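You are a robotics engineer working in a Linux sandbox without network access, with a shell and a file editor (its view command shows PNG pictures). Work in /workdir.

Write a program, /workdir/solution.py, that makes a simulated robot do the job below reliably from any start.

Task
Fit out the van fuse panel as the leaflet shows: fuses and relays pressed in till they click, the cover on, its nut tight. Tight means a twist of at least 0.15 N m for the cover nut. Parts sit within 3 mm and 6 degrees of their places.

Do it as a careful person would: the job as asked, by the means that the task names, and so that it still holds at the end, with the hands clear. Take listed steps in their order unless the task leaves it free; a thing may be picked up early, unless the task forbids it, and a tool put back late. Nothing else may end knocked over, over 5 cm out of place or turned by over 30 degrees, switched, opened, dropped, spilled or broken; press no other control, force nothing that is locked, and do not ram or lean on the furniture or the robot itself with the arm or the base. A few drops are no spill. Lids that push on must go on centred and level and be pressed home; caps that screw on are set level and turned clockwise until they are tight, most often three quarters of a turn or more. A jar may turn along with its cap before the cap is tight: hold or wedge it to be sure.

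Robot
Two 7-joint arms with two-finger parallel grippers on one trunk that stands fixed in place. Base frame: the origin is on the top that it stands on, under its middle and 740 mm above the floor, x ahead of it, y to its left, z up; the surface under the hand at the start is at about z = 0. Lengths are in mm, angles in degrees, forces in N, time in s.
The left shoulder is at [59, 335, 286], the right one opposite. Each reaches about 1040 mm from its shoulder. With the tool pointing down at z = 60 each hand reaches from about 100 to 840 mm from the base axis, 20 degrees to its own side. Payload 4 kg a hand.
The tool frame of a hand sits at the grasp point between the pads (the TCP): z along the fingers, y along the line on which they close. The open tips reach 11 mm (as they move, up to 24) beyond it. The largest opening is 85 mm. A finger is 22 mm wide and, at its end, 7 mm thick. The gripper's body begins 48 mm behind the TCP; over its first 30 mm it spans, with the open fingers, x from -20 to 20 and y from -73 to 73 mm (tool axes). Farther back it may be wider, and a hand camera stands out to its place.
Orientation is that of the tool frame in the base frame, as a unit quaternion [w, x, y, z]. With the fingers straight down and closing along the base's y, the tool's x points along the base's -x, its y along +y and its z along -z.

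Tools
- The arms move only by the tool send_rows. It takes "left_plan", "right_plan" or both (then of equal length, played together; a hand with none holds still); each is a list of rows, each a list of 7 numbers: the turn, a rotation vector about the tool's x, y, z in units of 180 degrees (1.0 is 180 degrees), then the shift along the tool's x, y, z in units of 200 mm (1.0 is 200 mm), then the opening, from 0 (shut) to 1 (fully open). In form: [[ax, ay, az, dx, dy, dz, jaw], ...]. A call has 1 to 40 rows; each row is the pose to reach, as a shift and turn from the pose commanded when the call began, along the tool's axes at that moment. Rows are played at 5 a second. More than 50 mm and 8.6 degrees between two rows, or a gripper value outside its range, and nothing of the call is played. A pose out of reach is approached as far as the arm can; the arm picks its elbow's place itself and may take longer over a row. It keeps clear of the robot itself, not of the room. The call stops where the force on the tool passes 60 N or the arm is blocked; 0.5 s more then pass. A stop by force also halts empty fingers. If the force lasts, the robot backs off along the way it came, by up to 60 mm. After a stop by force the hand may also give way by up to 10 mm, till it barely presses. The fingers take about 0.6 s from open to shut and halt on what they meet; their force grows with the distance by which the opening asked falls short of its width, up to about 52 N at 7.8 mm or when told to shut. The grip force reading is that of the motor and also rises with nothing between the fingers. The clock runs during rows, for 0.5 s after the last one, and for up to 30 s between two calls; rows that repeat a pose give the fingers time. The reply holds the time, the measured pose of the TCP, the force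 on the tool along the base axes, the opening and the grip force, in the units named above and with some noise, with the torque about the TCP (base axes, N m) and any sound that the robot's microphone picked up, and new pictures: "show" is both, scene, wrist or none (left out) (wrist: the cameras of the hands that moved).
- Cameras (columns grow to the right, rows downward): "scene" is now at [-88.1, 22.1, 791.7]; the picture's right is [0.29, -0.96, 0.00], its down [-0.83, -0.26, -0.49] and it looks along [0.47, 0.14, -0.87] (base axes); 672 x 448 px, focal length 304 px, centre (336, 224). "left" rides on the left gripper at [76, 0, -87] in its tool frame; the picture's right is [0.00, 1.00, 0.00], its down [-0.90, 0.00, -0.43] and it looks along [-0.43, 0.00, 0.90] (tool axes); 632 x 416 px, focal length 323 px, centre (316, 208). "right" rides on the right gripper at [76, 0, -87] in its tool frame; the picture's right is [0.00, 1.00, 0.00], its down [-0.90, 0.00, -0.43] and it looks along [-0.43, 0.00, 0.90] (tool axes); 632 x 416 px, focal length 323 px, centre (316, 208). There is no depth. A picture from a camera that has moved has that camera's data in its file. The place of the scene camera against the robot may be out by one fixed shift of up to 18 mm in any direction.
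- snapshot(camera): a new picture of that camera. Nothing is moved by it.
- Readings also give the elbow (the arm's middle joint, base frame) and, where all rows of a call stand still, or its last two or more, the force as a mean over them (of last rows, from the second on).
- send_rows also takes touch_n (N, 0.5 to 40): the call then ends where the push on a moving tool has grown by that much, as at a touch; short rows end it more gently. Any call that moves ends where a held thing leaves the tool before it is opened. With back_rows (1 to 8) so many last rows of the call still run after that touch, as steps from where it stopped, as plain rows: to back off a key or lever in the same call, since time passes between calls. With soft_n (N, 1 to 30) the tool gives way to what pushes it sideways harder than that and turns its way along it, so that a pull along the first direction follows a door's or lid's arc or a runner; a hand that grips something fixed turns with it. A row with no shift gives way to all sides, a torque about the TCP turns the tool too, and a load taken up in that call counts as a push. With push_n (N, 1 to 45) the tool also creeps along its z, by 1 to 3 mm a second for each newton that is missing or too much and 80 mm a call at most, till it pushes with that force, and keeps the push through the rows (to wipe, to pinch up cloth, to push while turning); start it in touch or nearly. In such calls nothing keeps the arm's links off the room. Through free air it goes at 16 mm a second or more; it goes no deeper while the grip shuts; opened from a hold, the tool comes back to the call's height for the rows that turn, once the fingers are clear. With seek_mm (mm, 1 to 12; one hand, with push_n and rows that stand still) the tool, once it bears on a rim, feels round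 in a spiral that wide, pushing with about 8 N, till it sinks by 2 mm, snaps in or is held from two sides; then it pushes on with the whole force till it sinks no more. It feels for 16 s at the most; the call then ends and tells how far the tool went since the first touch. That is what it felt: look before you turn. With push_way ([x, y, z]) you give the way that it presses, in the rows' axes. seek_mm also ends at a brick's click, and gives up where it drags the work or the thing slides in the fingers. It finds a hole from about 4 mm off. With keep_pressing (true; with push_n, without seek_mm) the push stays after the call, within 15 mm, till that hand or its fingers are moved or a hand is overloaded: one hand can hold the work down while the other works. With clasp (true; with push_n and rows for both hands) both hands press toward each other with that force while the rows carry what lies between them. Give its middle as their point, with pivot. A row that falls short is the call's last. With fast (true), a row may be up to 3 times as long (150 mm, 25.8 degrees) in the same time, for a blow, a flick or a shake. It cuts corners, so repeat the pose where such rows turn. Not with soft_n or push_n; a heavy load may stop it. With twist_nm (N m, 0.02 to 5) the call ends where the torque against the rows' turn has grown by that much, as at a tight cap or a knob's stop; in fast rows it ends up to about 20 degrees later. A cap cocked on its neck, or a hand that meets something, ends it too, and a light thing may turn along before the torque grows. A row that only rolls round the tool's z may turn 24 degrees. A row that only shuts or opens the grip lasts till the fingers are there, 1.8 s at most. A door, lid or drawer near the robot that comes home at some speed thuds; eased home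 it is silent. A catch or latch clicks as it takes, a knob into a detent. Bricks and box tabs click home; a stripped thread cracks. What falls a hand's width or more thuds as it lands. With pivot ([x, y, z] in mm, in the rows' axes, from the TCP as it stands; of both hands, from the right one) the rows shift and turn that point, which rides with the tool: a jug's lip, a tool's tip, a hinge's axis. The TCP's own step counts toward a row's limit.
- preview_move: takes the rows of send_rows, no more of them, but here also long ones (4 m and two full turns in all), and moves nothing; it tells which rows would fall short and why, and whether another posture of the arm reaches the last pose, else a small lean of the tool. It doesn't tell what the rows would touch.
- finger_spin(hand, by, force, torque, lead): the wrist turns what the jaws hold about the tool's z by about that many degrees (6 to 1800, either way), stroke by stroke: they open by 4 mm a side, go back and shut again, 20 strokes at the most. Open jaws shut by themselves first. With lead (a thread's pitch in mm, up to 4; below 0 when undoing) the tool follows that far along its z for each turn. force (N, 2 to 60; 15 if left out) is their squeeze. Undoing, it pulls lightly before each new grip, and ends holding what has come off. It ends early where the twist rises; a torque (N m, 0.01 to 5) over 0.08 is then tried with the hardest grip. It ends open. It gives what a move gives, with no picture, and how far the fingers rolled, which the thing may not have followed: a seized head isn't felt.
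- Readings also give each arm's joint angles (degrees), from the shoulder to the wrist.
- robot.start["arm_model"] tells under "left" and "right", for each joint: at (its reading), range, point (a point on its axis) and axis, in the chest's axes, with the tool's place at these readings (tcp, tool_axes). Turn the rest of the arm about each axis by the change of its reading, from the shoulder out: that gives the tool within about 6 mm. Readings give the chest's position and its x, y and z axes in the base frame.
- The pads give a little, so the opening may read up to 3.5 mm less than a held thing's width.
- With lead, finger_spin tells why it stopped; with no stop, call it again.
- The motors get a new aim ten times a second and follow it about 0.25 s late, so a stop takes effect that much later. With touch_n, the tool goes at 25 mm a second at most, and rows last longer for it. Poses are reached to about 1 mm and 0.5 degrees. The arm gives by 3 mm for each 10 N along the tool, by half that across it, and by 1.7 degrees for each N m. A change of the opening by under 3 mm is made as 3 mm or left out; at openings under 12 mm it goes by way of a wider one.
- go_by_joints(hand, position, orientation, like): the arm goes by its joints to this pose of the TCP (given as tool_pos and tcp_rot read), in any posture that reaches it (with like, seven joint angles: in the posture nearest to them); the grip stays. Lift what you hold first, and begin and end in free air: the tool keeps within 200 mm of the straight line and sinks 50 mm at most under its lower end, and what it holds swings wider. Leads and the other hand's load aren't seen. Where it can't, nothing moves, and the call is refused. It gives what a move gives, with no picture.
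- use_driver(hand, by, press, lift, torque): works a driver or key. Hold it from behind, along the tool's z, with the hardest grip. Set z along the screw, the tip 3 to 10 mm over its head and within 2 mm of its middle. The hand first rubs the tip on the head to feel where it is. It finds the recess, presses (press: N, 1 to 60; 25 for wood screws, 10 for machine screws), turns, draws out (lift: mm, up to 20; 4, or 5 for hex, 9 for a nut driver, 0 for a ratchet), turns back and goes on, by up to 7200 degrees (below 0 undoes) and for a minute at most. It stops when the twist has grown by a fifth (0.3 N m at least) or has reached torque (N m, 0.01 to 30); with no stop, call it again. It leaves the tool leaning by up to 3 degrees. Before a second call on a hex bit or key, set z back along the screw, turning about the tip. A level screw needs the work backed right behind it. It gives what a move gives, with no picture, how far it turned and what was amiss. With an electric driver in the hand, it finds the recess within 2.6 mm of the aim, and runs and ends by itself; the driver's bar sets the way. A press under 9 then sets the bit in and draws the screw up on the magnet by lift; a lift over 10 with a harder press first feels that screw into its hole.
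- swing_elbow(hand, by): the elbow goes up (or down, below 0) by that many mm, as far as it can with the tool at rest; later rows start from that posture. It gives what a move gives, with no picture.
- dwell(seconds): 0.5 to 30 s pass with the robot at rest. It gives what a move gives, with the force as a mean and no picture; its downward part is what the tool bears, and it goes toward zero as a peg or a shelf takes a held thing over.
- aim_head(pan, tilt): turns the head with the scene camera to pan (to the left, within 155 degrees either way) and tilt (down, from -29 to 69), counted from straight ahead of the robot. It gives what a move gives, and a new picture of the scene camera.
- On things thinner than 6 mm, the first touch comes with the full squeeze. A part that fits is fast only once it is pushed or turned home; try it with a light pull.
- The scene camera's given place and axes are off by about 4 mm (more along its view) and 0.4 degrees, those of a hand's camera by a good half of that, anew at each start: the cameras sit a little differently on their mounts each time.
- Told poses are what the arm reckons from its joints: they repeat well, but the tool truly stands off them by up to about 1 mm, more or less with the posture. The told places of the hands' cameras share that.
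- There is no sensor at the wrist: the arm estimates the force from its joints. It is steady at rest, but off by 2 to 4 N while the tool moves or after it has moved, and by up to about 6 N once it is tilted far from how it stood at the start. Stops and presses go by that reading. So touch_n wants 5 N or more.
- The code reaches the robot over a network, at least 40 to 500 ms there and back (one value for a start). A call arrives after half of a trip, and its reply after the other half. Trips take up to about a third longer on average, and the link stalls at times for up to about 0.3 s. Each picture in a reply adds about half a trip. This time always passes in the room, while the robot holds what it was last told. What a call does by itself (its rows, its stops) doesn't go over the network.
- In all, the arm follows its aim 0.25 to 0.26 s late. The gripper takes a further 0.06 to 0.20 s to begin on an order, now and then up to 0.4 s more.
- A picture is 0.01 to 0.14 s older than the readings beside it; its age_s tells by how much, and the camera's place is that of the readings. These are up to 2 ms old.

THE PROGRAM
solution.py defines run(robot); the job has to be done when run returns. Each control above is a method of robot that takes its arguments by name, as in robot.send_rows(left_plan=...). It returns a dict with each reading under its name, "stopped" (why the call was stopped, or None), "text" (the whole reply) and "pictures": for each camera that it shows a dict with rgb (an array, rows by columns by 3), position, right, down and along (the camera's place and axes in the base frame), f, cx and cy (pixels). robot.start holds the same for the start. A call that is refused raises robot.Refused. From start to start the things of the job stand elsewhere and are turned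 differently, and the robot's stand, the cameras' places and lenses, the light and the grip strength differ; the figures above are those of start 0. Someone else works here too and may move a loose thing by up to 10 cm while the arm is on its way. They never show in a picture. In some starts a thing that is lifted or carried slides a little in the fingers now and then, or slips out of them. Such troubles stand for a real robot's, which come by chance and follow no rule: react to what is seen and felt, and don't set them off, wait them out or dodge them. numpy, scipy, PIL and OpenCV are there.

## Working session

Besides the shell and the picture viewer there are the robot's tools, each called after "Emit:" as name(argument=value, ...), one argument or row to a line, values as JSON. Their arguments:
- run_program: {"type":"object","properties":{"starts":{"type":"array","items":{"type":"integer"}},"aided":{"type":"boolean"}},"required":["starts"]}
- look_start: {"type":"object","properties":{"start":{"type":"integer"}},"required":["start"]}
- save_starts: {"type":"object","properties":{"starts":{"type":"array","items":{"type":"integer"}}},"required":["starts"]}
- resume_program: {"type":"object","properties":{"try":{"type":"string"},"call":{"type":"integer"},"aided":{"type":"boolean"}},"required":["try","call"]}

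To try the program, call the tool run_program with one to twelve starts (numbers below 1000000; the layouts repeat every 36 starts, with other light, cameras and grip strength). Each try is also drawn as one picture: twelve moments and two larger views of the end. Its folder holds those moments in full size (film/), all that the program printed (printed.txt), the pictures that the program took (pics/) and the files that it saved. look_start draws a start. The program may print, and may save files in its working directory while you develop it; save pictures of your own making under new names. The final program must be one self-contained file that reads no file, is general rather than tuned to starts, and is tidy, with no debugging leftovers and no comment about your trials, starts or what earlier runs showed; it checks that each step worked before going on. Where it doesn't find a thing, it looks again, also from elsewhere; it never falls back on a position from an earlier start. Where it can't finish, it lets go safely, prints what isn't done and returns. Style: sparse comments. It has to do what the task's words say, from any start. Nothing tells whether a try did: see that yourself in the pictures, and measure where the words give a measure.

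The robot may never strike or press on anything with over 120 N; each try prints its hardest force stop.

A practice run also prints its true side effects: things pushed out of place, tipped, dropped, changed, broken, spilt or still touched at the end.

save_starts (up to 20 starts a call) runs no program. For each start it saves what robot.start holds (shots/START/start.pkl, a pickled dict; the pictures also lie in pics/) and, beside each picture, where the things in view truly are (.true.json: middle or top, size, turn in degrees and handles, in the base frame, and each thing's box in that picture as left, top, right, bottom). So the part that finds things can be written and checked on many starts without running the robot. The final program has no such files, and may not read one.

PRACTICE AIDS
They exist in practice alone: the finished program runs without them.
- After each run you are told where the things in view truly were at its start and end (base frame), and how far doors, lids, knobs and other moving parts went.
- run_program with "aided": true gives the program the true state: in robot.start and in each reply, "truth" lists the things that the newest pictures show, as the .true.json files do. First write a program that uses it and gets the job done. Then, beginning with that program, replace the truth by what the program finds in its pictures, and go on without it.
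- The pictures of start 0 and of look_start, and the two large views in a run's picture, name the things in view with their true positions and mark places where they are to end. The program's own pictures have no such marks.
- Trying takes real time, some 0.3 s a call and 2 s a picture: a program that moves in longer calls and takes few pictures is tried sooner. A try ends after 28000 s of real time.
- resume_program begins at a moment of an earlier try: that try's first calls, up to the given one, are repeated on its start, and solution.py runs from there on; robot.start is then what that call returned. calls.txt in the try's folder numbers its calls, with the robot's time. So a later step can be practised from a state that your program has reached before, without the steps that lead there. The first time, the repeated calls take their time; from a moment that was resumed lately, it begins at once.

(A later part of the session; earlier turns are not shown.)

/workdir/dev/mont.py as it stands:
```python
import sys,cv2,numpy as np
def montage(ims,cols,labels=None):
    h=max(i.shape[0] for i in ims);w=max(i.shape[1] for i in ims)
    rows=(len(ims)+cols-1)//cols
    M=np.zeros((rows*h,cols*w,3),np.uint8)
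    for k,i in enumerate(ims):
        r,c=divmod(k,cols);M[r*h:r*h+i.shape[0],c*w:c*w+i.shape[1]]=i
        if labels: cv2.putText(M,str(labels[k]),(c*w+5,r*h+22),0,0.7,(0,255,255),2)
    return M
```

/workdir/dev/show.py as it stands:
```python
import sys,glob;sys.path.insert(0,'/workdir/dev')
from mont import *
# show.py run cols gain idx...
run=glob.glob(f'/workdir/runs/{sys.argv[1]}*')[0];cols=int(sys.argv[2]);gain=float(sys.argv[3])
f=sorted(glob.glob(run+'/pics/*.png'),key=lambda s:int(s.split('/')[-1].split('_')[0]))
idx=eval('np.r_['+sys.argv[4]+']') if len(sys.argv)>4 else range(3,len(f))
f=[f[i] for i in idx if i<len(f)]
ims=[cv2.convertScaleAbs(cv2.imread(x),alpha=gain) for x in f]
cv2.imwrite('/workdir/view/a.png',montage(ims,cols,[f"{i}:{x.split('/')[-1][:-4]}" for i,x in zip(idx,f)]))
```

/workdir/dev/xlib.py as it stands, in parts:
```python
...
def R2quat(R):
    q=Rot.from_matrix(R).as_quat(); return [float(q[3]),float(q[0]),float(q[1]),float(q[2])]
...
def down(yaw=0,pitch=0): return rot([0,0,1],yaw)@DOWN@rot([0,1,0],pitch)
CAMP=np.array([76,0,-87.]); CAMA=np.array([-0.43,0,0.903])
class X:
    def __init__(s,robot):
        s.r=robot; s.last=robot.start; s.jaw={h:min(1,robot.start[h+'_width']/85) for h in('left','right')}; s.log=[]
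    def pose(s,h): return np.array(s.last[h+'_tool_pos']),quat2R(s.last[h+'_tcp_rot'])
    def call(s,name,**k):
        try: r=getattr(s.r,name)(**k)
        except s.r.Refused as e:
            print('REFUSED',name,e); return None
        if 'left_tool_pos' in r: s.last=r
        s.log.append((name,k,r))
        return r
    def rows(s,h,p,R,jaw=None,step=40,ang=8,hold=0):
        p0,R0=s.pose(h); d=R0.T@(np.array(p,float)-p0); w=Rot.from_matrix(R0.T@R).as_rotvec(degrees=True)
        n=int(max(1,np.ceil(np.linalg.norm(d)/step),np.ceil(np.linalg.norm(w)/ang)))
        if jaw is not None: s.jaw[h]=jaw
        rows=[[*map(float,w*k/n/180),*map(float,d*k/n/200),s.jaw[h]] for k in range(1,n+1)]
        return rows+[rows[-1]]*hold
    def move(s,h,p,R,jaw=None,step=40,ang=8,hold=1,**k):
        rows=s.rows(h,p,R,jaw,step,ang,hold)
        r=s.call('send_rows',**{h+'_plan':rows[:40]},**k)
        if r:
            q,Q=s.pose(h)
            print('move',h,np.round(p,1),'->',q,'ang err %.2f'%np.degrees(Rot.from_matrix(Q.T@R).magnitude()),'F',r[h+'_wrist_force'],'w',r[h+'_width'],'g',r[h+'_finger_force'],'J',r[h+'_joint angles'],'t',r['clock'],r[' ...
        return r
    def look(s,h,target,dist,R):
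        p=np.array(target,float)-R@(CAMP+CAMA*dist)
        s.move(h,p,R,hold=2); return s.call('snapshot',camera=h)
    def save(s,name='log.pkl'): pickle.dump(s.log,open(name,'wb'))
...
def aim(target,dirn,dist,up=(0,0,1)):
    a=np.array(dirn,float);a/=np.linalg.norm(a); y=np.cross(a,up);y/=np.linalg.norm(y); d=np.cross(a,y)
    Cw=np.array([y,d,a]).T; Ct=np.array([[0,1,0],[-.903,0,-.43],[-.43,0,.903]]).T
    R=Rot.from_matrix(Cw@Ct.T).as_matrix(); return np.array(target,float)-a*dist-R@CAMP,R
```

View /workdir/view/a.png

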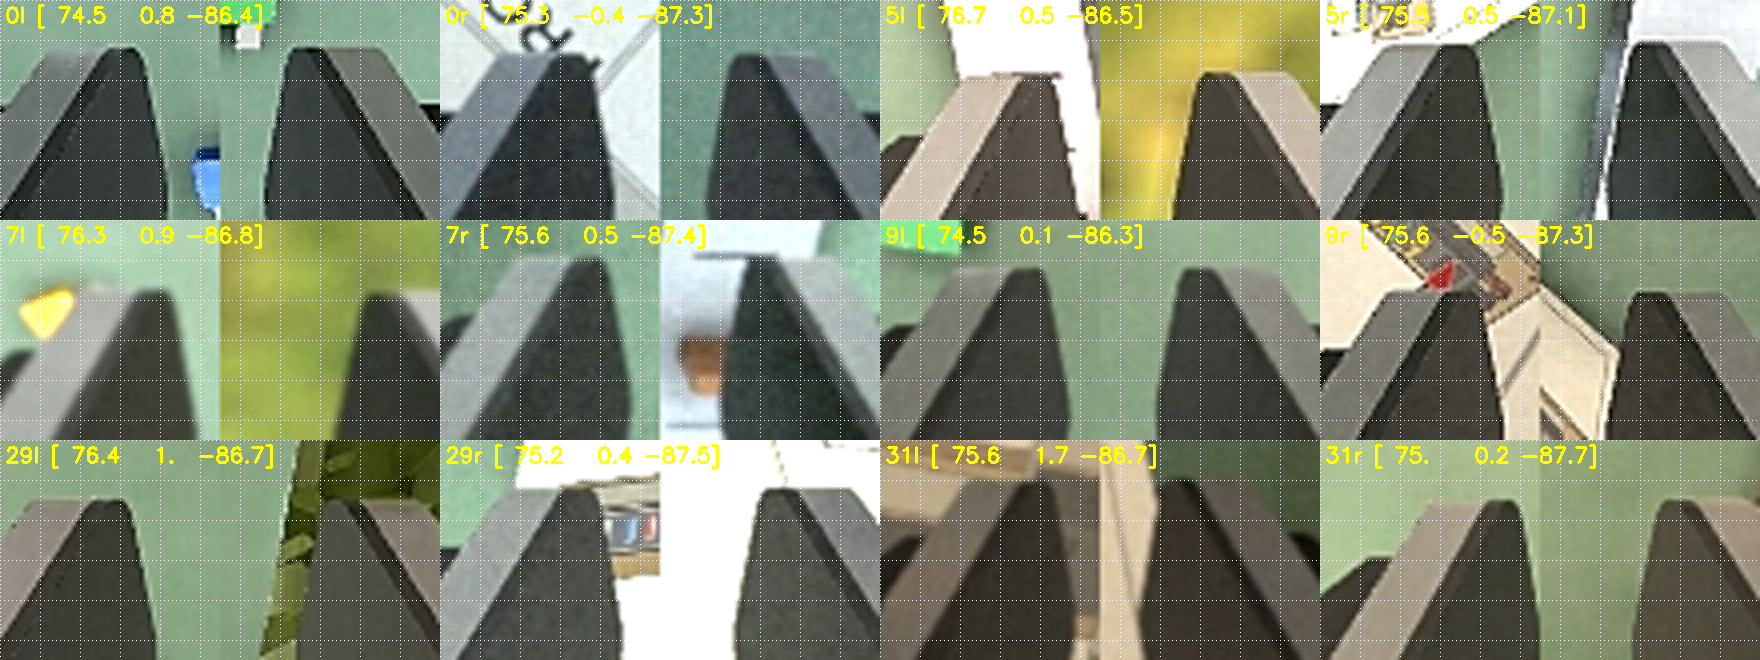

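```bash
mkdir -p /workdir/dev/src; cd /workdir/dev; cat > src/10_base.py <<'E'
import itertools

import cv2
import numpy as np
from scipy import ndimage
from scipy.spatial.transform import Rotation

X, Y, Z = np.eye(3)
HANDS = ("left", "right")


def turn(axis, degrees):
    return Rotation.from_rotvec(unit(axis) * np.radians(degrees)).as_matrix()


def unit(v):
    v = np.asarray(v, float)
    return v / np.maximum(np.linalg.norm(v, axis=-1, keepdims=True), 1e-12)


def norm(v):
    return np.linalg.norm(v, axis=-1)


class Pose:
    """A rigid frame. `a * b` chains two frames, `a(points)` maps points out of a."""

    def __init__(self, p=(0, 0, 0), R=np.eye(3)):
        self.p, self.R = np.array(p, float), np.array(R, float)

    def __mul__(self, other):
        return Pose(self(other.p), self.R @ other.R)

    def __call__(self, points):
        return np.asarray(points, float) @ self.R.T + self.p

    @property
    def inv(self):
        return Pose(-self.R.T @ self.p, self.R.T)

    @property
    def rotvec(self):
        return Rotation.from_matrix(self.R).as_rotvec()

    def shifted(self, by):
        return Pose(self.p + by, self.R)

    def nudged(self, step):
        """Shift by step[:3] and turn by step[3:] about the frame's own origin, in outer axes."""
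        return Pose(self.p + step[:3], Rotation.from_rotvec(step[3:]).as_matrix() @ self.R)

    def apart(self, other):
        return norm(self.p - other.p), np.degrees(norm((self.inv * other).rotvec))


def frame(p, z, y):
    z = unit(z)
    x = unit(np.cross(y, z))
    return Pose(p, np.column_stack([x, np.cross(z, x), z]))


def flat(x, y, yaw, z=0.0):
    return Pose((x, y, z), turn(Z, yaw))


def yaw_of(v):
    return np.degrees(np.arctan2(v[1], v[0]))


def grid(*axes):
    return np.stack(np.meshgrid(*axes, indexing="ij"), -1).reshape(-1, len(axes))


class Chain:
    """Kinematics of one arm, for many postures at once."""

    def __init__(self, start, hand):
        model = start["arm_model"][hand]
        chest = Pose(start["chest position"], np.transpose(start["chest axes"]))
        self.limits = np.array(model["range"], float)
        self.points, self.axes = chest(model["point"]), unit(np.array(model["axis"]) @ chest.R.T)
        tool = chest * Pose(model["tcp"], Rotation.from_matrix(np.transpose(model["tool_axes"])).as_matrix())
        R, t = self.links(-np.array([model["at"]]))
        self.home = Pose(t[0, 6], R[0, 6]) * tool
        self.points = np.einsum("kij,kj->ki", R[0], self.points) + t[0]
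        self.axes = np.einsum("kij,kj->ki", R[0], self.axes)

    def links(self, Q):
        K = np.cross(np.eye(3), self.axes[:, None])
        a = np.radians(Q)[..., None, None]
        R = np.eye(3) + np.sin(a) * K + (1 - np.cos(a)) * (K @ K)
        t = self.points - np.einsum("nkij,kj->nki", R, self.points)
        for k in range(1, 7):
            t[:, k] = np.einsum("nij,nj->ni", R[:, k - 1], t[:, k]) + t[:, k - 1]
            R[:, k] = R[:, k - 1] @ R[:, k]
        return R, t

    def tools(self, Q):
        R, t = self.links(Q)
        return R[:, 6] @ self.home.p + t[:, 6], R[:, 6] @ self.home.R

    def tool(self, q):
        p, R = self.tools(np.array([q], float))
        return Pose(p[0], R[0])

    def settle(self, Q, p, rot, steps=5):
        """The nearest postures that put the tool at p, rot, and which of them get there within the limits."""
        Q = np.array(Q, float)
        for step in range(steps + 1):
            R, t = self.links(Q)
            tcp = R[:, 6] @ self.home.p + t[:, 6]
            off = rot @ (R[:, 6] @ self.home.R).transpose(0, 2, 1)
            error = np.hstack([p - tcp, 200 * Rotation.from_matrix(off).as_rotvec()])
            if step == steps:
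                break
            axes = np.einsum("nkij,kj->nki", R, self.axes)
            arms = tcp[:, None] - np.einsum("nkij,kj->nki", R, self.points) - t
            J = np.concatenate([np.cross(axes, arms), 200 * axes], 2)
            move = np.degrees(J @ np.linalg.solve(J.transpose(0, 2, 1) @ J + 20 * np.eye(6), error[..., None]))[..., 0]
            Q += move * np.minimum(1, 25 / np.maximum(np.abs(move).max(1, keepdims=True), 1e-9))
        return Q, (norm(error) < 0.5) & (self.slack(Q) > 0)

    def slack(self, Q):
        return np.minimum(Q - self.limits[:, 0], self.limits[:, 1] - Q).min(-1) - 3

    def postures(self, poses, swivels=np.arange(-90, 91, 18)):
        """Joint angles that reach the poses, and the index of the pose that each one reaches."""
        p, rot = np.array([a.p for a in poses]), np.array([a.R for a in poses])
        shoulder, elbow, wrist = self.points[[1, 3, 5]]
        upper, fore = elbow[2] - shoulder[2], wrist[2] - elbow[2]
        reach = p - (self.home.p[2] - wrist[2]) * rot[:, :, 2] - shoulder
        near = np.flatnonzero((norm(reach) > 235) & (norm(reach) < upper + fore - 8))
        if not len(near):
            return np.zeros((0, 7)), near
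        index, swivel, flip, twist = grid(near, swivels, (1, -1), (1, -1)).T
        way, span = unit(reach[index]), norm(reach[index])[:, None]
        side = unit(np.cross(Z, way))
        swivel = np.radians(swivel)[:, None]
        out = np.cos(swivel) * np.cross(way, side) + np.sin(swivel) * side
        along = (upper ** 2 - fore ** 2 + span ** 2) / (2 * span)
        up = unit(along * way + np.sqrt(upper ** 2 - along ** 2) * out)
        on = unit(span * way - upper * up)
        hinge = unit(np.cross(up, on))
        first = np.stack([np.cross(hinge, up), hinge, up], -1)
        second = np.stack([np.cross(hinge, on), hinge, on], -1)
        last = second.transpose(0, 2, 1) @ rot[index] @ self.home.R.T

        def euler(M, sign):
            return [np.arctan2(sign * M[:, 1, 2], sign * M[:, 0, 2]), sign * np.arccos(np.clip(M[:, 2, 2], -1, 1)),
                    np.arctan2(sign * M[:, 2, 1], -sign * M[:, 2, 0])]

        Q = np.degrees(np.column_stack(euler(first, flip) + [np.arccos((up * on).sum(1))] + euler(last, twist)))
        Q *= np.sign(self.axes.sum(1))
        keep = self.slack(Q) > -4
        if not keep.any():
            return Q[keep], index[keep]
        Q, good = self.settle(Q[keep], p[index[keep]], rot[index[keep]], 3)
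        return Q[good], index[keep][good]
E
cat > x4.py <<'E'
def path_to(x,C,h,pose,pick=0):
    Q,_=C[h].postures([pose]); q0=np.array(x.last[h+'_joint angles'])
    if not len(Q): print('no ik');return
    el=(C[h].links(Q)[0][:,3]@C[h].points[3]+C[h].links(Q)[1][:,3])[:,2]
    q=Q[np.argmin(np.abs(Q-q0).max(1)-el*.3+100*(Q[:,1]<0))]
    n=int(np.ceil(np.abs(q-q0).max()/60))
    print('zmin',C[h].tools(np.linspace(q0,q,20))[0].min(0).round(),q.round())
    for k in range(1,n+1):
        w=q0+(q-q0)*k/n; t=C[h].tool(w)
        r=x.call('go_by_joints',hand=h,position=t.p.tolist(),orientation=R2quat(t.R),like=w.tolist())
        if not r: return
    print(h,x.pose(h)[0],r['stopped'])
def run(robot):
    x=X_(robot); C={h:Chain(robot.start,h) for h in HANDS}
    P=lambda p,R:Pose(p,R)
    path_to(x,C,'right',P([350,-380,420],down(0)))
    x.move('left',[330,170,350],down(0),jaw=29/85,hold=4)
    path_to(x,C,'right',P(*aim([330,170,430],[0,1,0],330))); x.call('snapshot',camera='right')
    path_to(x,C,'right',P(*aim([330,170,375],[0,1,0],190))); x.call('snapshot',camera='right')
    x.move('left',[330,170,350],down(-90)); 
    x.call('snapshot',camera='right')
    for j in (0,9/85,.66,1):
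        x.move('left',[330,170,350],down(-90),jaw=j,hold=5); x.call('snapshot',camera='right')
    path_to(x,C,'right',P(*aim([330,170,430],[0,1,0],330))); x.call('snapshot',camera='right')
    x.move('left',[330,170,350],down(90),jaw=29/85); x.call('snapshot',camera='right')
    path_to(x,C,'right',P([330,-300,420],down(0)))
    A=frame([330,-60,250],[0,-1,0],[1,0,0])
    path_to(x,C,'left',A)
    x.move('right',[330,-78.5,350],down(0),jaw=17/85); x.call('snapshot',camera='right')
    print(x.call('preview_move',right_plan=x.rows('right',[330,-78.5,272],down(0),step=10))['text'])
    x.move('right',[330,-78.5,272],down(0),step=10,touch_n=6,show='both')
    x.call('snapshot',camera='left')
    x.save()
E
cd ..; (sed 's/class X:/class X_:/' dev/xlib.py; cat dev/src/10_base.py dev/x4.py) > solution.py; python3 - <<'E'
exec(open('/workdir/solution.py').read())
d=pickle.load(open('/workdir/shots/3/start.pkl','rb'))
np.set_printoptions(precision=1,suppress=True,linewidth=200)
for h in HANDS:
    C=Chain(d,h); print(C.tool(d[h+'_joint angles']).p,d[h+'_tool_pos'])
    t=time.time();Q,i=C.postures([Pose([330,0,100],down(a)) for a in range(0,360,10)]);print(len(Q),time.time()-t,Q[:3])
    print(len(C.postures([Pose(*aim([330,170,430],[0,1,0],330))])[0]),len(C.postures([frame([330,-60,250],[0,-1,0],[1,0,0])])[0]))
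E
```

```text
[362.3  99.8 350.1] [362.4, 99.6, 350.4]
1208 0.041788339614868164 [[  96.3   76.9  102.7  109.   -73.3   97.4 -164.8]
 [  96.3   76.9  102.7  108.9  106.6  -97.4   15.1]
 [ -87.   -76.9  -78.3  105.9  -74.1   97.4 -164.8]]
0 21
[ 422.1 -182.4  325.9] [422.3, -182.2, 326.2]
1207 0.03892016410827637 [[   8.9   79.4  -99.6  105.8   77.1   96.2   63.8]
 [   8.9   79.4  -99.6  105.9 -102.9  -96.1 -116.3]
 [   7.7   67.4  -86.5  105.7   69.    80.9   69. ]]
10 0
```

Emit:
run_program(
  starts=[3],
  aided=true,
)

```text
start 3: the program ran to its end; ended at 65 s after 34 calls; force stops 0; side effects: none; picture: runs/007_start3/film.png
truly, at the start (base frame, mm): fuse cover middle [336.0, -214.0, 18.0], turned 110.0 degrees; green fuse middle [293.0, 184.0, 5.0], turned -173.0 degrees; yellow fuse middle [69.0, -61.0, 5.0], turned 3.0 degrees; orange fuse middle [407.0, 178.0, 5.0], turned 135.0 degrees; red fuse middle [326.0, 27.0, 5.0], turned 119.0 degrees; blue fuse middle [392.0, 24.0, 5.0], turned -134.0 degrees; plug-in relay middle [221.0, -321.0, 14.0], turned -167.0 degrees; cover nut middle [227.0, 182.0, 7.0], turned -46.0 degrees; leaflet middle [581.0, -92.0, 133.0], turned -97.0 degrees; brown fuse middle [160.0, 300.0, 20.0], turned -90.0 degrees; relay holder middle [160.0, -310.0, 8.0], turned -90.0 degrees; fuse holder middle [160.0, 300.0, 8.0], turned -90.0 degrees
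truly, at the end (base frame, mm): fuse cover middle [336.0, -214.0, 18.0], turned 110.0 degrees; green fuse middle [293.0, 184.0, 5.0], turned -173.0 degrees; yellow fuse middle [69.0, -61.0, 5.0], turned 3.0 degrees; orange fuse middle [407.0, 178.0, 5.0], turned 135.0 degrees; red fuse middle [326.0, 27.0, 5.0], turned 119.0 degrees; blue fuse middle [392.0, 24.0, 5.0], turned -134.0 degrees; plug-in relay middle [221.0, -321.0, 14.0], turned -167.0 degrees; cover nut middle [227.0, 182.0, 7.0], turned -46.0 degrees; leaflet middle [592.0, -72.0, 133.0], turned -95.0 degrees
zmin [ 350. -380.  326.] [ -87.   21. -106.   87.   20.   98.  164.]
right [ 349.9 -380.1  420.1] None
move left [330 170 350] -> [329.7 170.3 349.8] ang err 0.11 F [-1.2, 0.0, -0.3] w 28.7 g 0.0 J [17.7, 0.7, -12.8, 97.9, 0.2, 81.4, 149.6] t 6.7 None
zmin [ 330. -389.  285.] [-31.  58. -44. 139.  92. -79.   5.]
REFUSED go_by_joints it found no way there; nothing moved
zmin [ 330. -130.  287.] [ -1.  66. -38. 131.  73. -86.  21.]
REFUSED go_by_joints it found no way there; nothing moved
move left [330 170 350] -> [329.9 170.  350.4] ang err 0.20 F [-0.6, 0.8, -1.2] w 28.7 g 0.1 J [-21.6, 51.6, -121.4, 96.8, 45.1, 109.3, 175.4] t 24.2 None
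move left [330 170 350] -> [329.9 170.1 349.5] ang err 0.20 F [-0.4, 0.1, -0.7] w 0.0 g 45.2 J [-21.6, 51.7, -121.3, 96.9, 45.1, 109.2, 175.3] t 26.2 None
move left [330 170 350] -> [330.7 170.  350.6] ang err 0.20 F [-0.5, -0.4, -1.0] w 10.0 g 0.0 J [-21.5, 51.6, -121.3, 96.6, 45.2, 109.4, 175.5] t 28.3 None
move left [330 170 350] -> [329.6 169.8 349.9] ang err 0.62 F [-0.6, 0.4, -0.2] w 56.4 g 0.1 J [-21.2, 51.4, -121.2, 96.9, 45.2, 109.5, 175.6] t 30.4 None
move left [330 170 350] -> [329.7 170.1 349.8] ang err 0.50 F [-1.3, 0.2, -0.2] w 85.2 g 0.0 J [-21.9, 51.7, -121.7, 97.2, 45.2, 109.0, 175.3] t 32.4 None
zmin [330. -49. 317.] [-17.  49. -24. 139.  92. -98.   6.]
right [329.9 -48.9 399.1] None
move left [330 170 350] -> [330.6 170.1 349.7] ang err 0.38 F [-0.4, 0.7, -1.1] w 28.7 g 0.0 J [-39.0, 8.3, -77.5, 96.4, 8.2, 82.1, 50.6] t 41.3 None
zmin [ 276. -300.  219.] [ 101.   21.  127.   93.  163. -100.   25.]
right [ 330.2 -300.   420. ] None
zmin [165. -62. 250.] [  17.   49.    0.  138. -106.   92.    6.]
left [329.9 -59.9 249.7] None
move right [330.  -78.5 350. ] -> [329.3 -79.  349.4] ang err 0.16 F [0.1, -0.2, 0.4] w 17.2 g 0.2 J [99.9, 42.1, 111.1, 91.7, 140.1, -102.8, 7.3] t 60.2 None
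every row is in reach
move right [330.  -78.5 272. ] -> [329.9 -79.  271.7] ang err 0.36 F [-0.5, 0.8, 1.7] w 17.2 g 0.0 J [99.9, 47.1, 107.4, 103.3, 135.5, -93.0, 11.7] t 64.6 None
```

```bash
cd /workdir; ls runs/007_start3/pics/*.png | xargs -n1 basename | tr '\n' ' '; python3 dev/show.py 007 3 1.6 10:16
```

```text
000_left.png 000_right.png 000_scene.png 009_right.png 012_right.png 015_right.png 017_right.png 019_right.png 022_right.png 024_right.png 027_right.png 030_right.png 040_right.png 042_right.png 042_scene.png 043_left.png 
```

View /workdir/view/a.png

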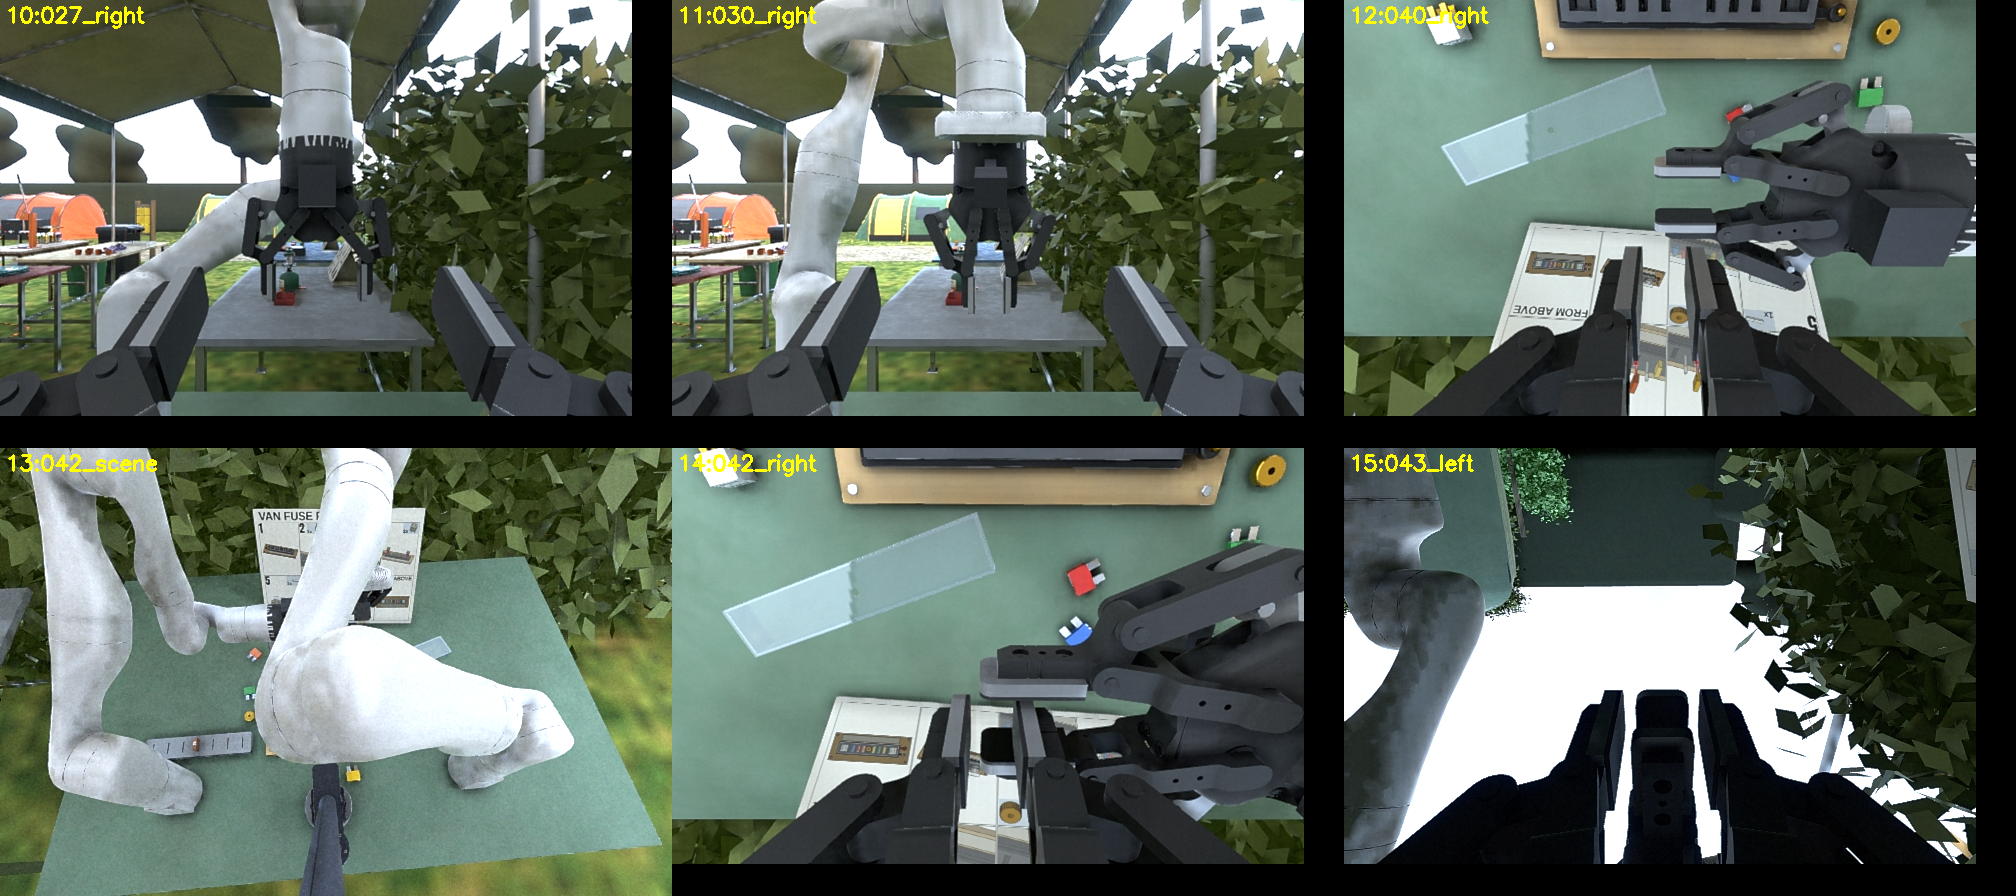

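```bash
cd /workdir; python3 - <<'E'
s=open('dev/x4.py').read()
s=s[:s.index('def run')]+'''def run(robot):
    x=X_(robot); C={h:Chain(robot.start,h) for h in HANDS}
    P=lambda p,R:Pose(p,R)
    path_to(x,C,'right',P([350,-380,420],down(0)))
    x.move('left',[330,170,400],down(0),jaw=29/85,hold=4)
    x.move('right',[330,-200,420],down(-90))
    p,R=aim([330,170,480],[0,1,0],330)
    path_to(x,C,'right',P(p,R))
    x.call('snapshot',camera='right')
    p,R=aim([330,170,430],[0,1,0],200)
    x.move('right',p,R); x.call('snapshot',camera='right')
    x.move('left',[330,170,400],down(-90),jaw=9/85,hold=4); x.call('snapshot',camera='right')
    for j in (0,29/85,.66,1):
        x.move('left',[330,170,400],down(-90),jaw=j,hold=5); x.call('snapshot',camera='right')
    x.move('left',[330,170,400],down(0),jaw=9/85,hold=5)
    x.move('left',[330,170,400],down(90),hold=2);x.call('snapshot',camera='right')
    p,R=aim([0,0,330],[-1,0.8,0],480)
    x.move('right',[330,-250,450],aim([330,170,430],[0,1,0],200)[1])
    path_to(x,C,'right',P(p,R));x.call('snapshot',camera='right')
    p,R=aim([0,0,150],[-1,1.2,-.6],350)
    path_to(x,C,'right',P(p,R));x.call('snapshot',camera='right')
    x.save()
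'''
open('dev/x5.py','w').write(s)
E
(sed 's/class X:/class X_:/' dev/xlib.py; cat dev/src/10_base.py dev/x5.py) > solution.py
```

```text
(no output)
```

Emit:
run_program(
  starts=[3],
  aided=true,
)

```text
start 3: the program ran to its end; ended at 53 s after 28 calls; force stops 0; side effects: none; picture: runs/008_start3/film.png
truly, at the start (base frame, mm): fuse cover middle [336.0, -214.0, 18.0], turned 110.0 degrees; green fuse middle [293.0, 184.0, 5.0], turned -173.0 degrees; yellow fuse middle [69.0, -61.0, 5.0], turned 3.0 degrees; orange fuse middle [407.0, 178.0, 5.0], turned 135.0 degrees; red fuse middle [326.0, 27.0, 5.0], turned 119.0 degrees; blue fuse middle [392.0, 24.0, 5.0], turned -134.0 degrees; plug-in relay middle [221.0, -321.0, 14.0], turned -167.0 degrees; cover nut middle [227.0, 182.0, 7.0], turned -46.0 degrees; leaflet middle [581.0, -92.0, 133.0], turned -97.0 degrees; brown fuse middle [160.0, 300.0, 20.0], turned -90.0 degrees; relay holder middle [160.0, -310.0, 8.0], turned -90.0 degrees; fuse holder middle [160.0, 300.0, 8.0], turned -90.0 degrees
truly, at the end (base frame, mm): fuse cover middle [336.0, -214.0, 18.0], turned 110.0 degrees; yellow fuse middle [88.0, 431.0, 5.0], turned 40.0 degrees; green fuse middle [293.0, 184.0, 5.0], turned -173.0 degrees; yellow fuse middle [69.0, -61.0, 5.0], turned 3.0 degrees; orange fuse middle [407.0, 178.0, 5.0], turned 135.0 degrees; red fuse middle [326.0, 27.0, 5.0], turned 119.0 degrees; blue fuse middle [392.0, 24.0, 5.0], turned -134.0 degrees; plug-in relay middle [144.0, -396.0, 14.0], turned 36.0 degrees; plug-in relay middle [221.0, -321.0, 14.0], turned -167.0 degrees; cover nut middle [227.0, 182.0, 7.0], turned -46.0 degrees; relay holder middle [160.0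, -310.0, 8.0], turned -90.0 degrees; brown fuse middle [160.0, 300.0, 20.0], turned -90.0 degrees; fuse holder middle [160.0, 300.0, 8.0], turned -90.0 degrees; leaflet middle [581.0, -92.0, 133.0], turned -97.0 degrees
zmin [ 350. -380.  326.] [ -87.   21. -106.   87.   20.   98.  164.]
right [ 349.9 -380.1  420.1] None
move left [330 170 400] -> [329.8 170.1 399.5] ang err 0.28 F [-0.9, 0.4, -0.3] w 28.7 g 0.2 J [17.8, 0.1, -12.5, 89.5, 0.0, 90.2, 149.8] t 6.8 None
move right [ 330 -200  420] -> [ 330.3 -199.4  419.4] ang err 0.60 F [0.8, -0.1, 0.8] w 85.2 g 0.0 J [-95.3, 1.5, -119.8, 86.7, 1.7, 93.6, 65.5] t 10.1 None
zmin [ 330. -258.  394.] [-35.  49. -51. 139.  88. -79.  -3.]
REFUSED go_by_joints it found no way there; nothing moved
move right [330.   81.2 398.8] -> [329.5  80.1 400.1] ang err 0.22 F [-2.5, -0.6, 3.4] w 85.2 g 0.1 J [-18.8, 79.6, -72.3, 133.1, 66.8, -51.0, 28.7] t 20.5 None
move left [330 170 400] -> [330.4 170.6 400.3] ang err 0.55 F [-0.7, 0.3, 0.0] w 9.5 g 0.1 J [-18.6, 49.9, -125.0, 88.0, 44.6, 117.5, 175.2] t 27.8 None
move left [330 170 400] -> [329.4 169.6 400.2] ang err 0.36 F [0.0, 0.9, -0.3] w 0.0 g 44.8 J [-18.4, 49.9, -125.1, 88.1, 44.5, 117.5, 175.4] t 29.9 None
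move left [330 170 400] -> [330.1 169.5 400.3] ang err 0.51 F [-1.0, -0.4, -0.7] w 28.7 g 0.2 J [-18.3, 49.9, -125.3, 88.3, 44.9, 117.5, 175.7] t 31.9 None
move left [330 170 400] -> [330.1 170.2 399.4] ang err 0.16 F [-1.3, 0.7, -1.2] w 55.9 g 0.1 J [-18.6, 49.9, -125.3, 88.5, 44.9, 117.3, 175.3] t 34.0 None
move left [330 170 400] -> [330.1 170.2 400.5] ang err 0.32 F [-1.2, 0.8, -0.8] w 84.8 g 0.0 J [-18.6, 49.8, -125.3, 88.3, 44.8, 117.4, 175.4] t 36.0 None
move left [330 170 400] -> [329.9 170.7 399.9] ang err 0.40 F [-0.2, 0.3, -0.4] w 8.3 g 0.1 J [-35.8, 29.5, -105.9, 88.1, 28.5, 99.3, 112.6] t 40.3 None
move left [330 170 400] -> [329.9 169.1 400. ] ang err 0.11 F [-0.6, 1.0, -0.7] w 8.3 g 0.1 J [-41.4, 7.5, -80.3, 87.9, 7.4, 91.0, 51.3] t 43.7 None
move right [ 330 -250  450] -> [ 330.3 -249.8  447.7] ang err 0.41 F [-2.5, 1.6, 3.2] w 85.2 g 0.1 J [-79.5, 66.0, -70.0, 126.3, 126.7, -73.3, -44.3] t 46.6 None
zmin [ 288. -250.  299.] [ -33.   72.  -36.  101.  150. -110.  -38.]
right [ 288.  -230.1  298.7] None
zmin [ 150. -230.  206.] [-31.  64. -18. 131. 152. -75.  -8.]
right [ 149.9 -180.3  206.4] None
```

```bash
cd /workdir; cat > dev/rect.py <<'E'
import json,glob,cv2,numpy as np
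def loadcam(png):
    c=json.load(open(png[:-4]+'.json')); c={k:(np.array(v) if isinstance(v,list) else v) for k,v in c.items()}
    c['rgb']=cv2.imread(png)[:,:,::-1].copy(); return c
def rect(c,o,ex,ey,xr,yr,s,gain=1.5,step=10,lab=20,gamma=1):
    xs=np.arange(xr[0],xr[1],1/s);ys=np.arange(yr[0],yr[1],1/s)
    P=np.array(o,float)+xs[None,:,None]*np.array(ex)+ys[:,None,None]*np.array(ey)-c['position']
    d=P@c['along'];u=c['cx']-.5+c['f']*(P@c['right'])/d;v=c['cy']-.5+c['f']*(P@c['down'])/d
    im=cv2.remap(c['rgb'][:,:,::-1].copy(),u.astype('f'),v.astype('f'),cv2.INTER_CUBIC)
    im=np.clip(255*(im/255*gain)**gamma,0,255).astype('u1')
    for x in np.arange(np.ceil(xr[0]/step)*step,xr[1],step):
        i=int(round((x-xr[0])*s)); im[::(3 if x%lab==0 else 8),min(i,im.shape[1]-1)]=(0,255,255) if x else (0,0,255)
        if x%lab==0: cv2.putText(im,str(int(x)),(i+1,10),0,.35,(0,0,255),1)
    for y in np.arange(np.ceil(yr[0]/step)*step,yr[1],step):
        i=int(round((y-yr[0])*s)); im[min(i,im.shape[0]-1),::(3 if y%lab==0 else 8)]=(0,255,255) if y else (0,0,255)
        if y%lab==0: cv2.putText(im,str(int(y)),(1,i-1),0,.35,(0,0,255),1)
    return im
E
python3 - <<'E'
import sys;sys.path.insert(0,'/workdir/dev')
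from rect import *;from mont import *
f=sorted(glob.glob('/workdir/runs/008_start3/pics/*.png'))[3:]
print(len(f))
C=[loadcam(x) for x in f]
a=[rect(C[1],[330,170,400],[-1,0,0],[0,0,-1],(-80,120),(-150,40),3,gamma=.6)]
for i in (2,4,6): a.append(rect(C[i],[330,159,400],[1,0,0],[0,0,-1],(-100,100),(-150,40),3,gamma=.6))
cv2.imwrite('/workdir/view/a.png',montage(a,2))
f7=sorted(glob.glob('/workdir/runs/007_start3/pics/*.png'))
b=[rect(C[-2],[0,0,0],[1,0,0],[0,0,-1],(-200,200),(-650,20),1.2,step=25,lab=50),rect(C[-1],[0,0,0],[1,0,0],[0,0,-1],(-120,120),(-300,20),2.5,step=10,lab=50,gamma=.6),cv2.resize(C[-2]['rgb'][:,:,::-1],None,fx=1,fy=1)]
cv2.imwrite('/workdir/view/b.png',montage(b,3))
E
```

```text
10
```

View /workdir/view/a.png

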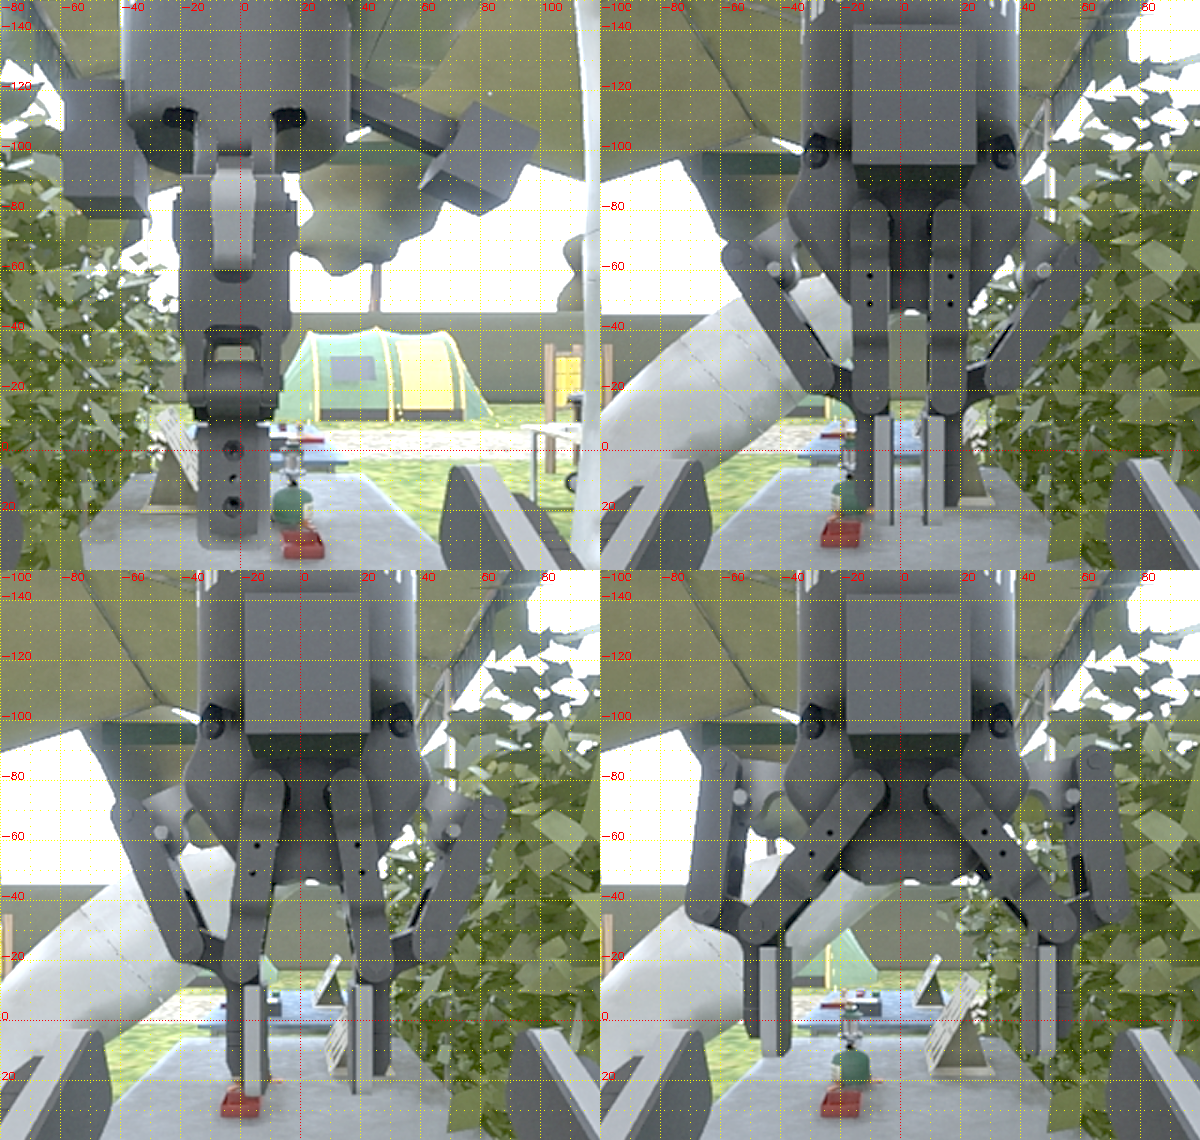

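View /workdir/view/b.png

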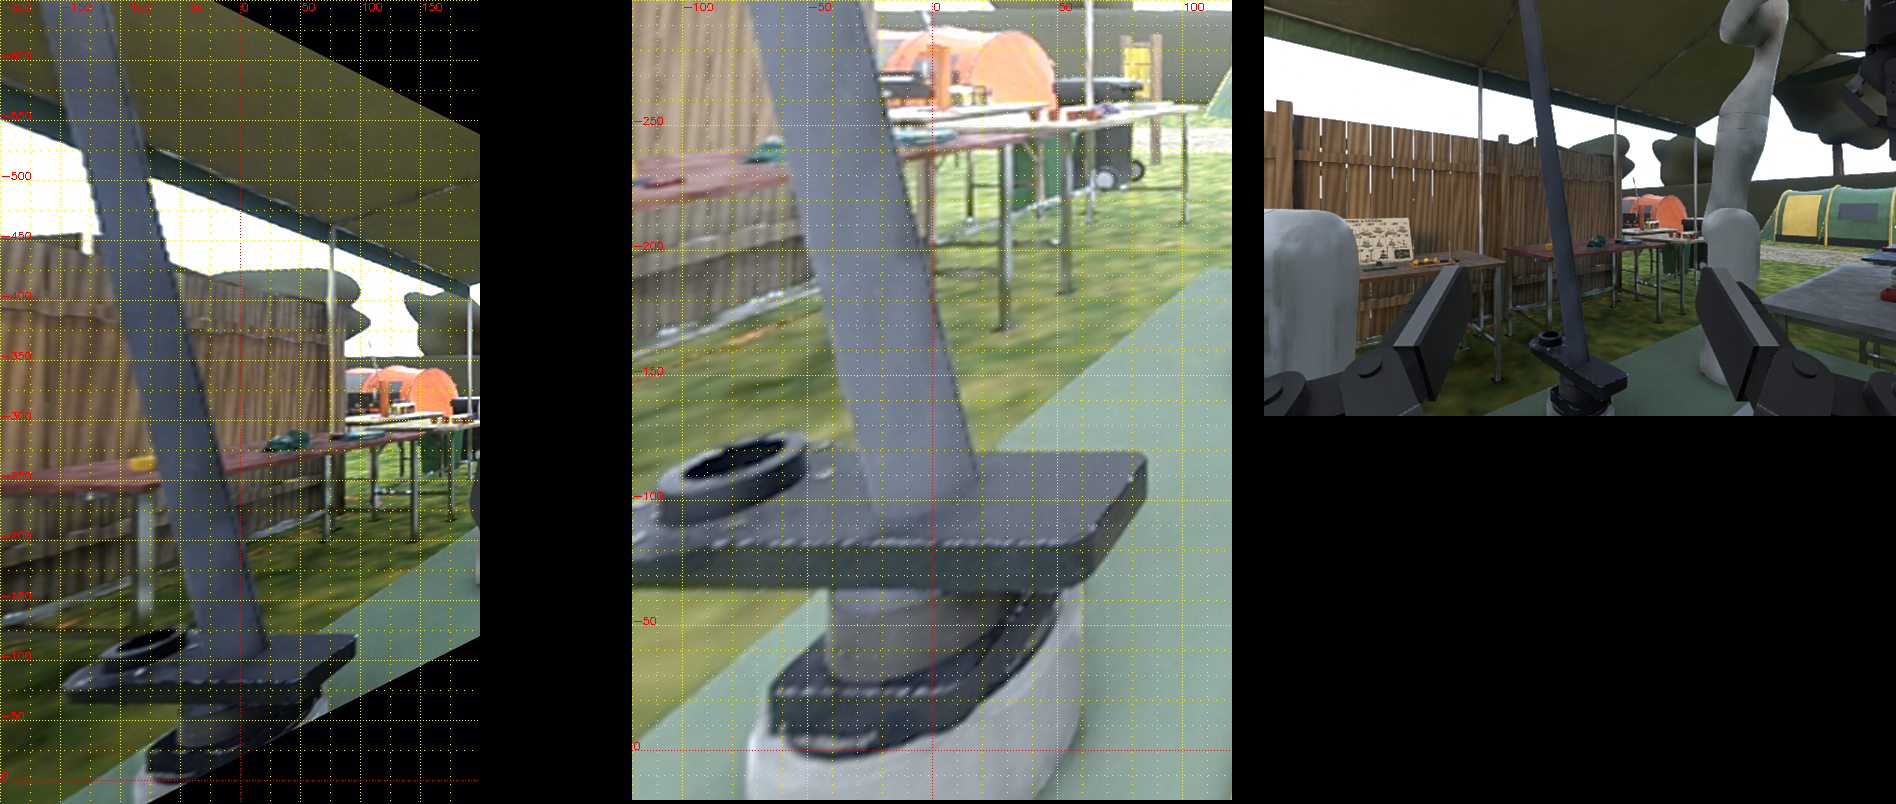

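```bash
cd /workdir; python3 - <<'E'
import sys;sys.path.insert(0,'/workdir/dev')
from rect import *;from mont import *
L=lambda r,n:loadcam(f'/workdir/runs/{r}_start3/pics/{n}.png')
def tri(obs):
    A=np.zeros((3,3));b=np.zeros(3)
    for c,(u,v) in obs:
        u,v=632-u,416-v
        d=c['along']+c['right']*(u-316)/c['f']+c['down']*(v-208)/c['f'];d/=np.linalg.norm(d)
        M=np.eye(3)-np.outer(d,d);A+=M;b+=M@c['position']
    return np.linalg.solve(A,b).round(1)
a,b,c=L('004','025_left'),L('004','028_left'),L('004','030_left')
print('stud top',tri([(b,(241,319)),(c,(540,315))]),'stud foot',tri([(b,(266,281)),(c,(464,279))]))
print('pocket corner',tri([(b,(194,245)),(c,(391,244))]), tri([(b,(432,319)),(a,(208,318))]))
print('label corner',tri([(b,(560,139)),(a,(367,139))]),'slit end',tri([(b,(519,305)),(a,(301,304))]))
ims=[rect(L('004','023_left'),[160,-10,30],[0,-1,0],[-1,0,0],(-180,180),(-70,70),5,gain=2,gamma=.8),
rect(L('004','023_left'),[160,-10,12],[0,-1,0],[-1,0,0],(-180,180),(-70,70),5,gain=2,gamma=.8)]
cv2.imwrite('/workdir/view/a.png',montage(ims,1))
E
```

```text
stud top [195.3 -49.6  83.6] stud foot [194.9 -49.7  39.9]
pocket corner [180.7 -78.7  39.4] [210.7  17.2  39. ]
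label corner [133.5  84.8  18.2] slit end [206.1  54.6  35.5]
```

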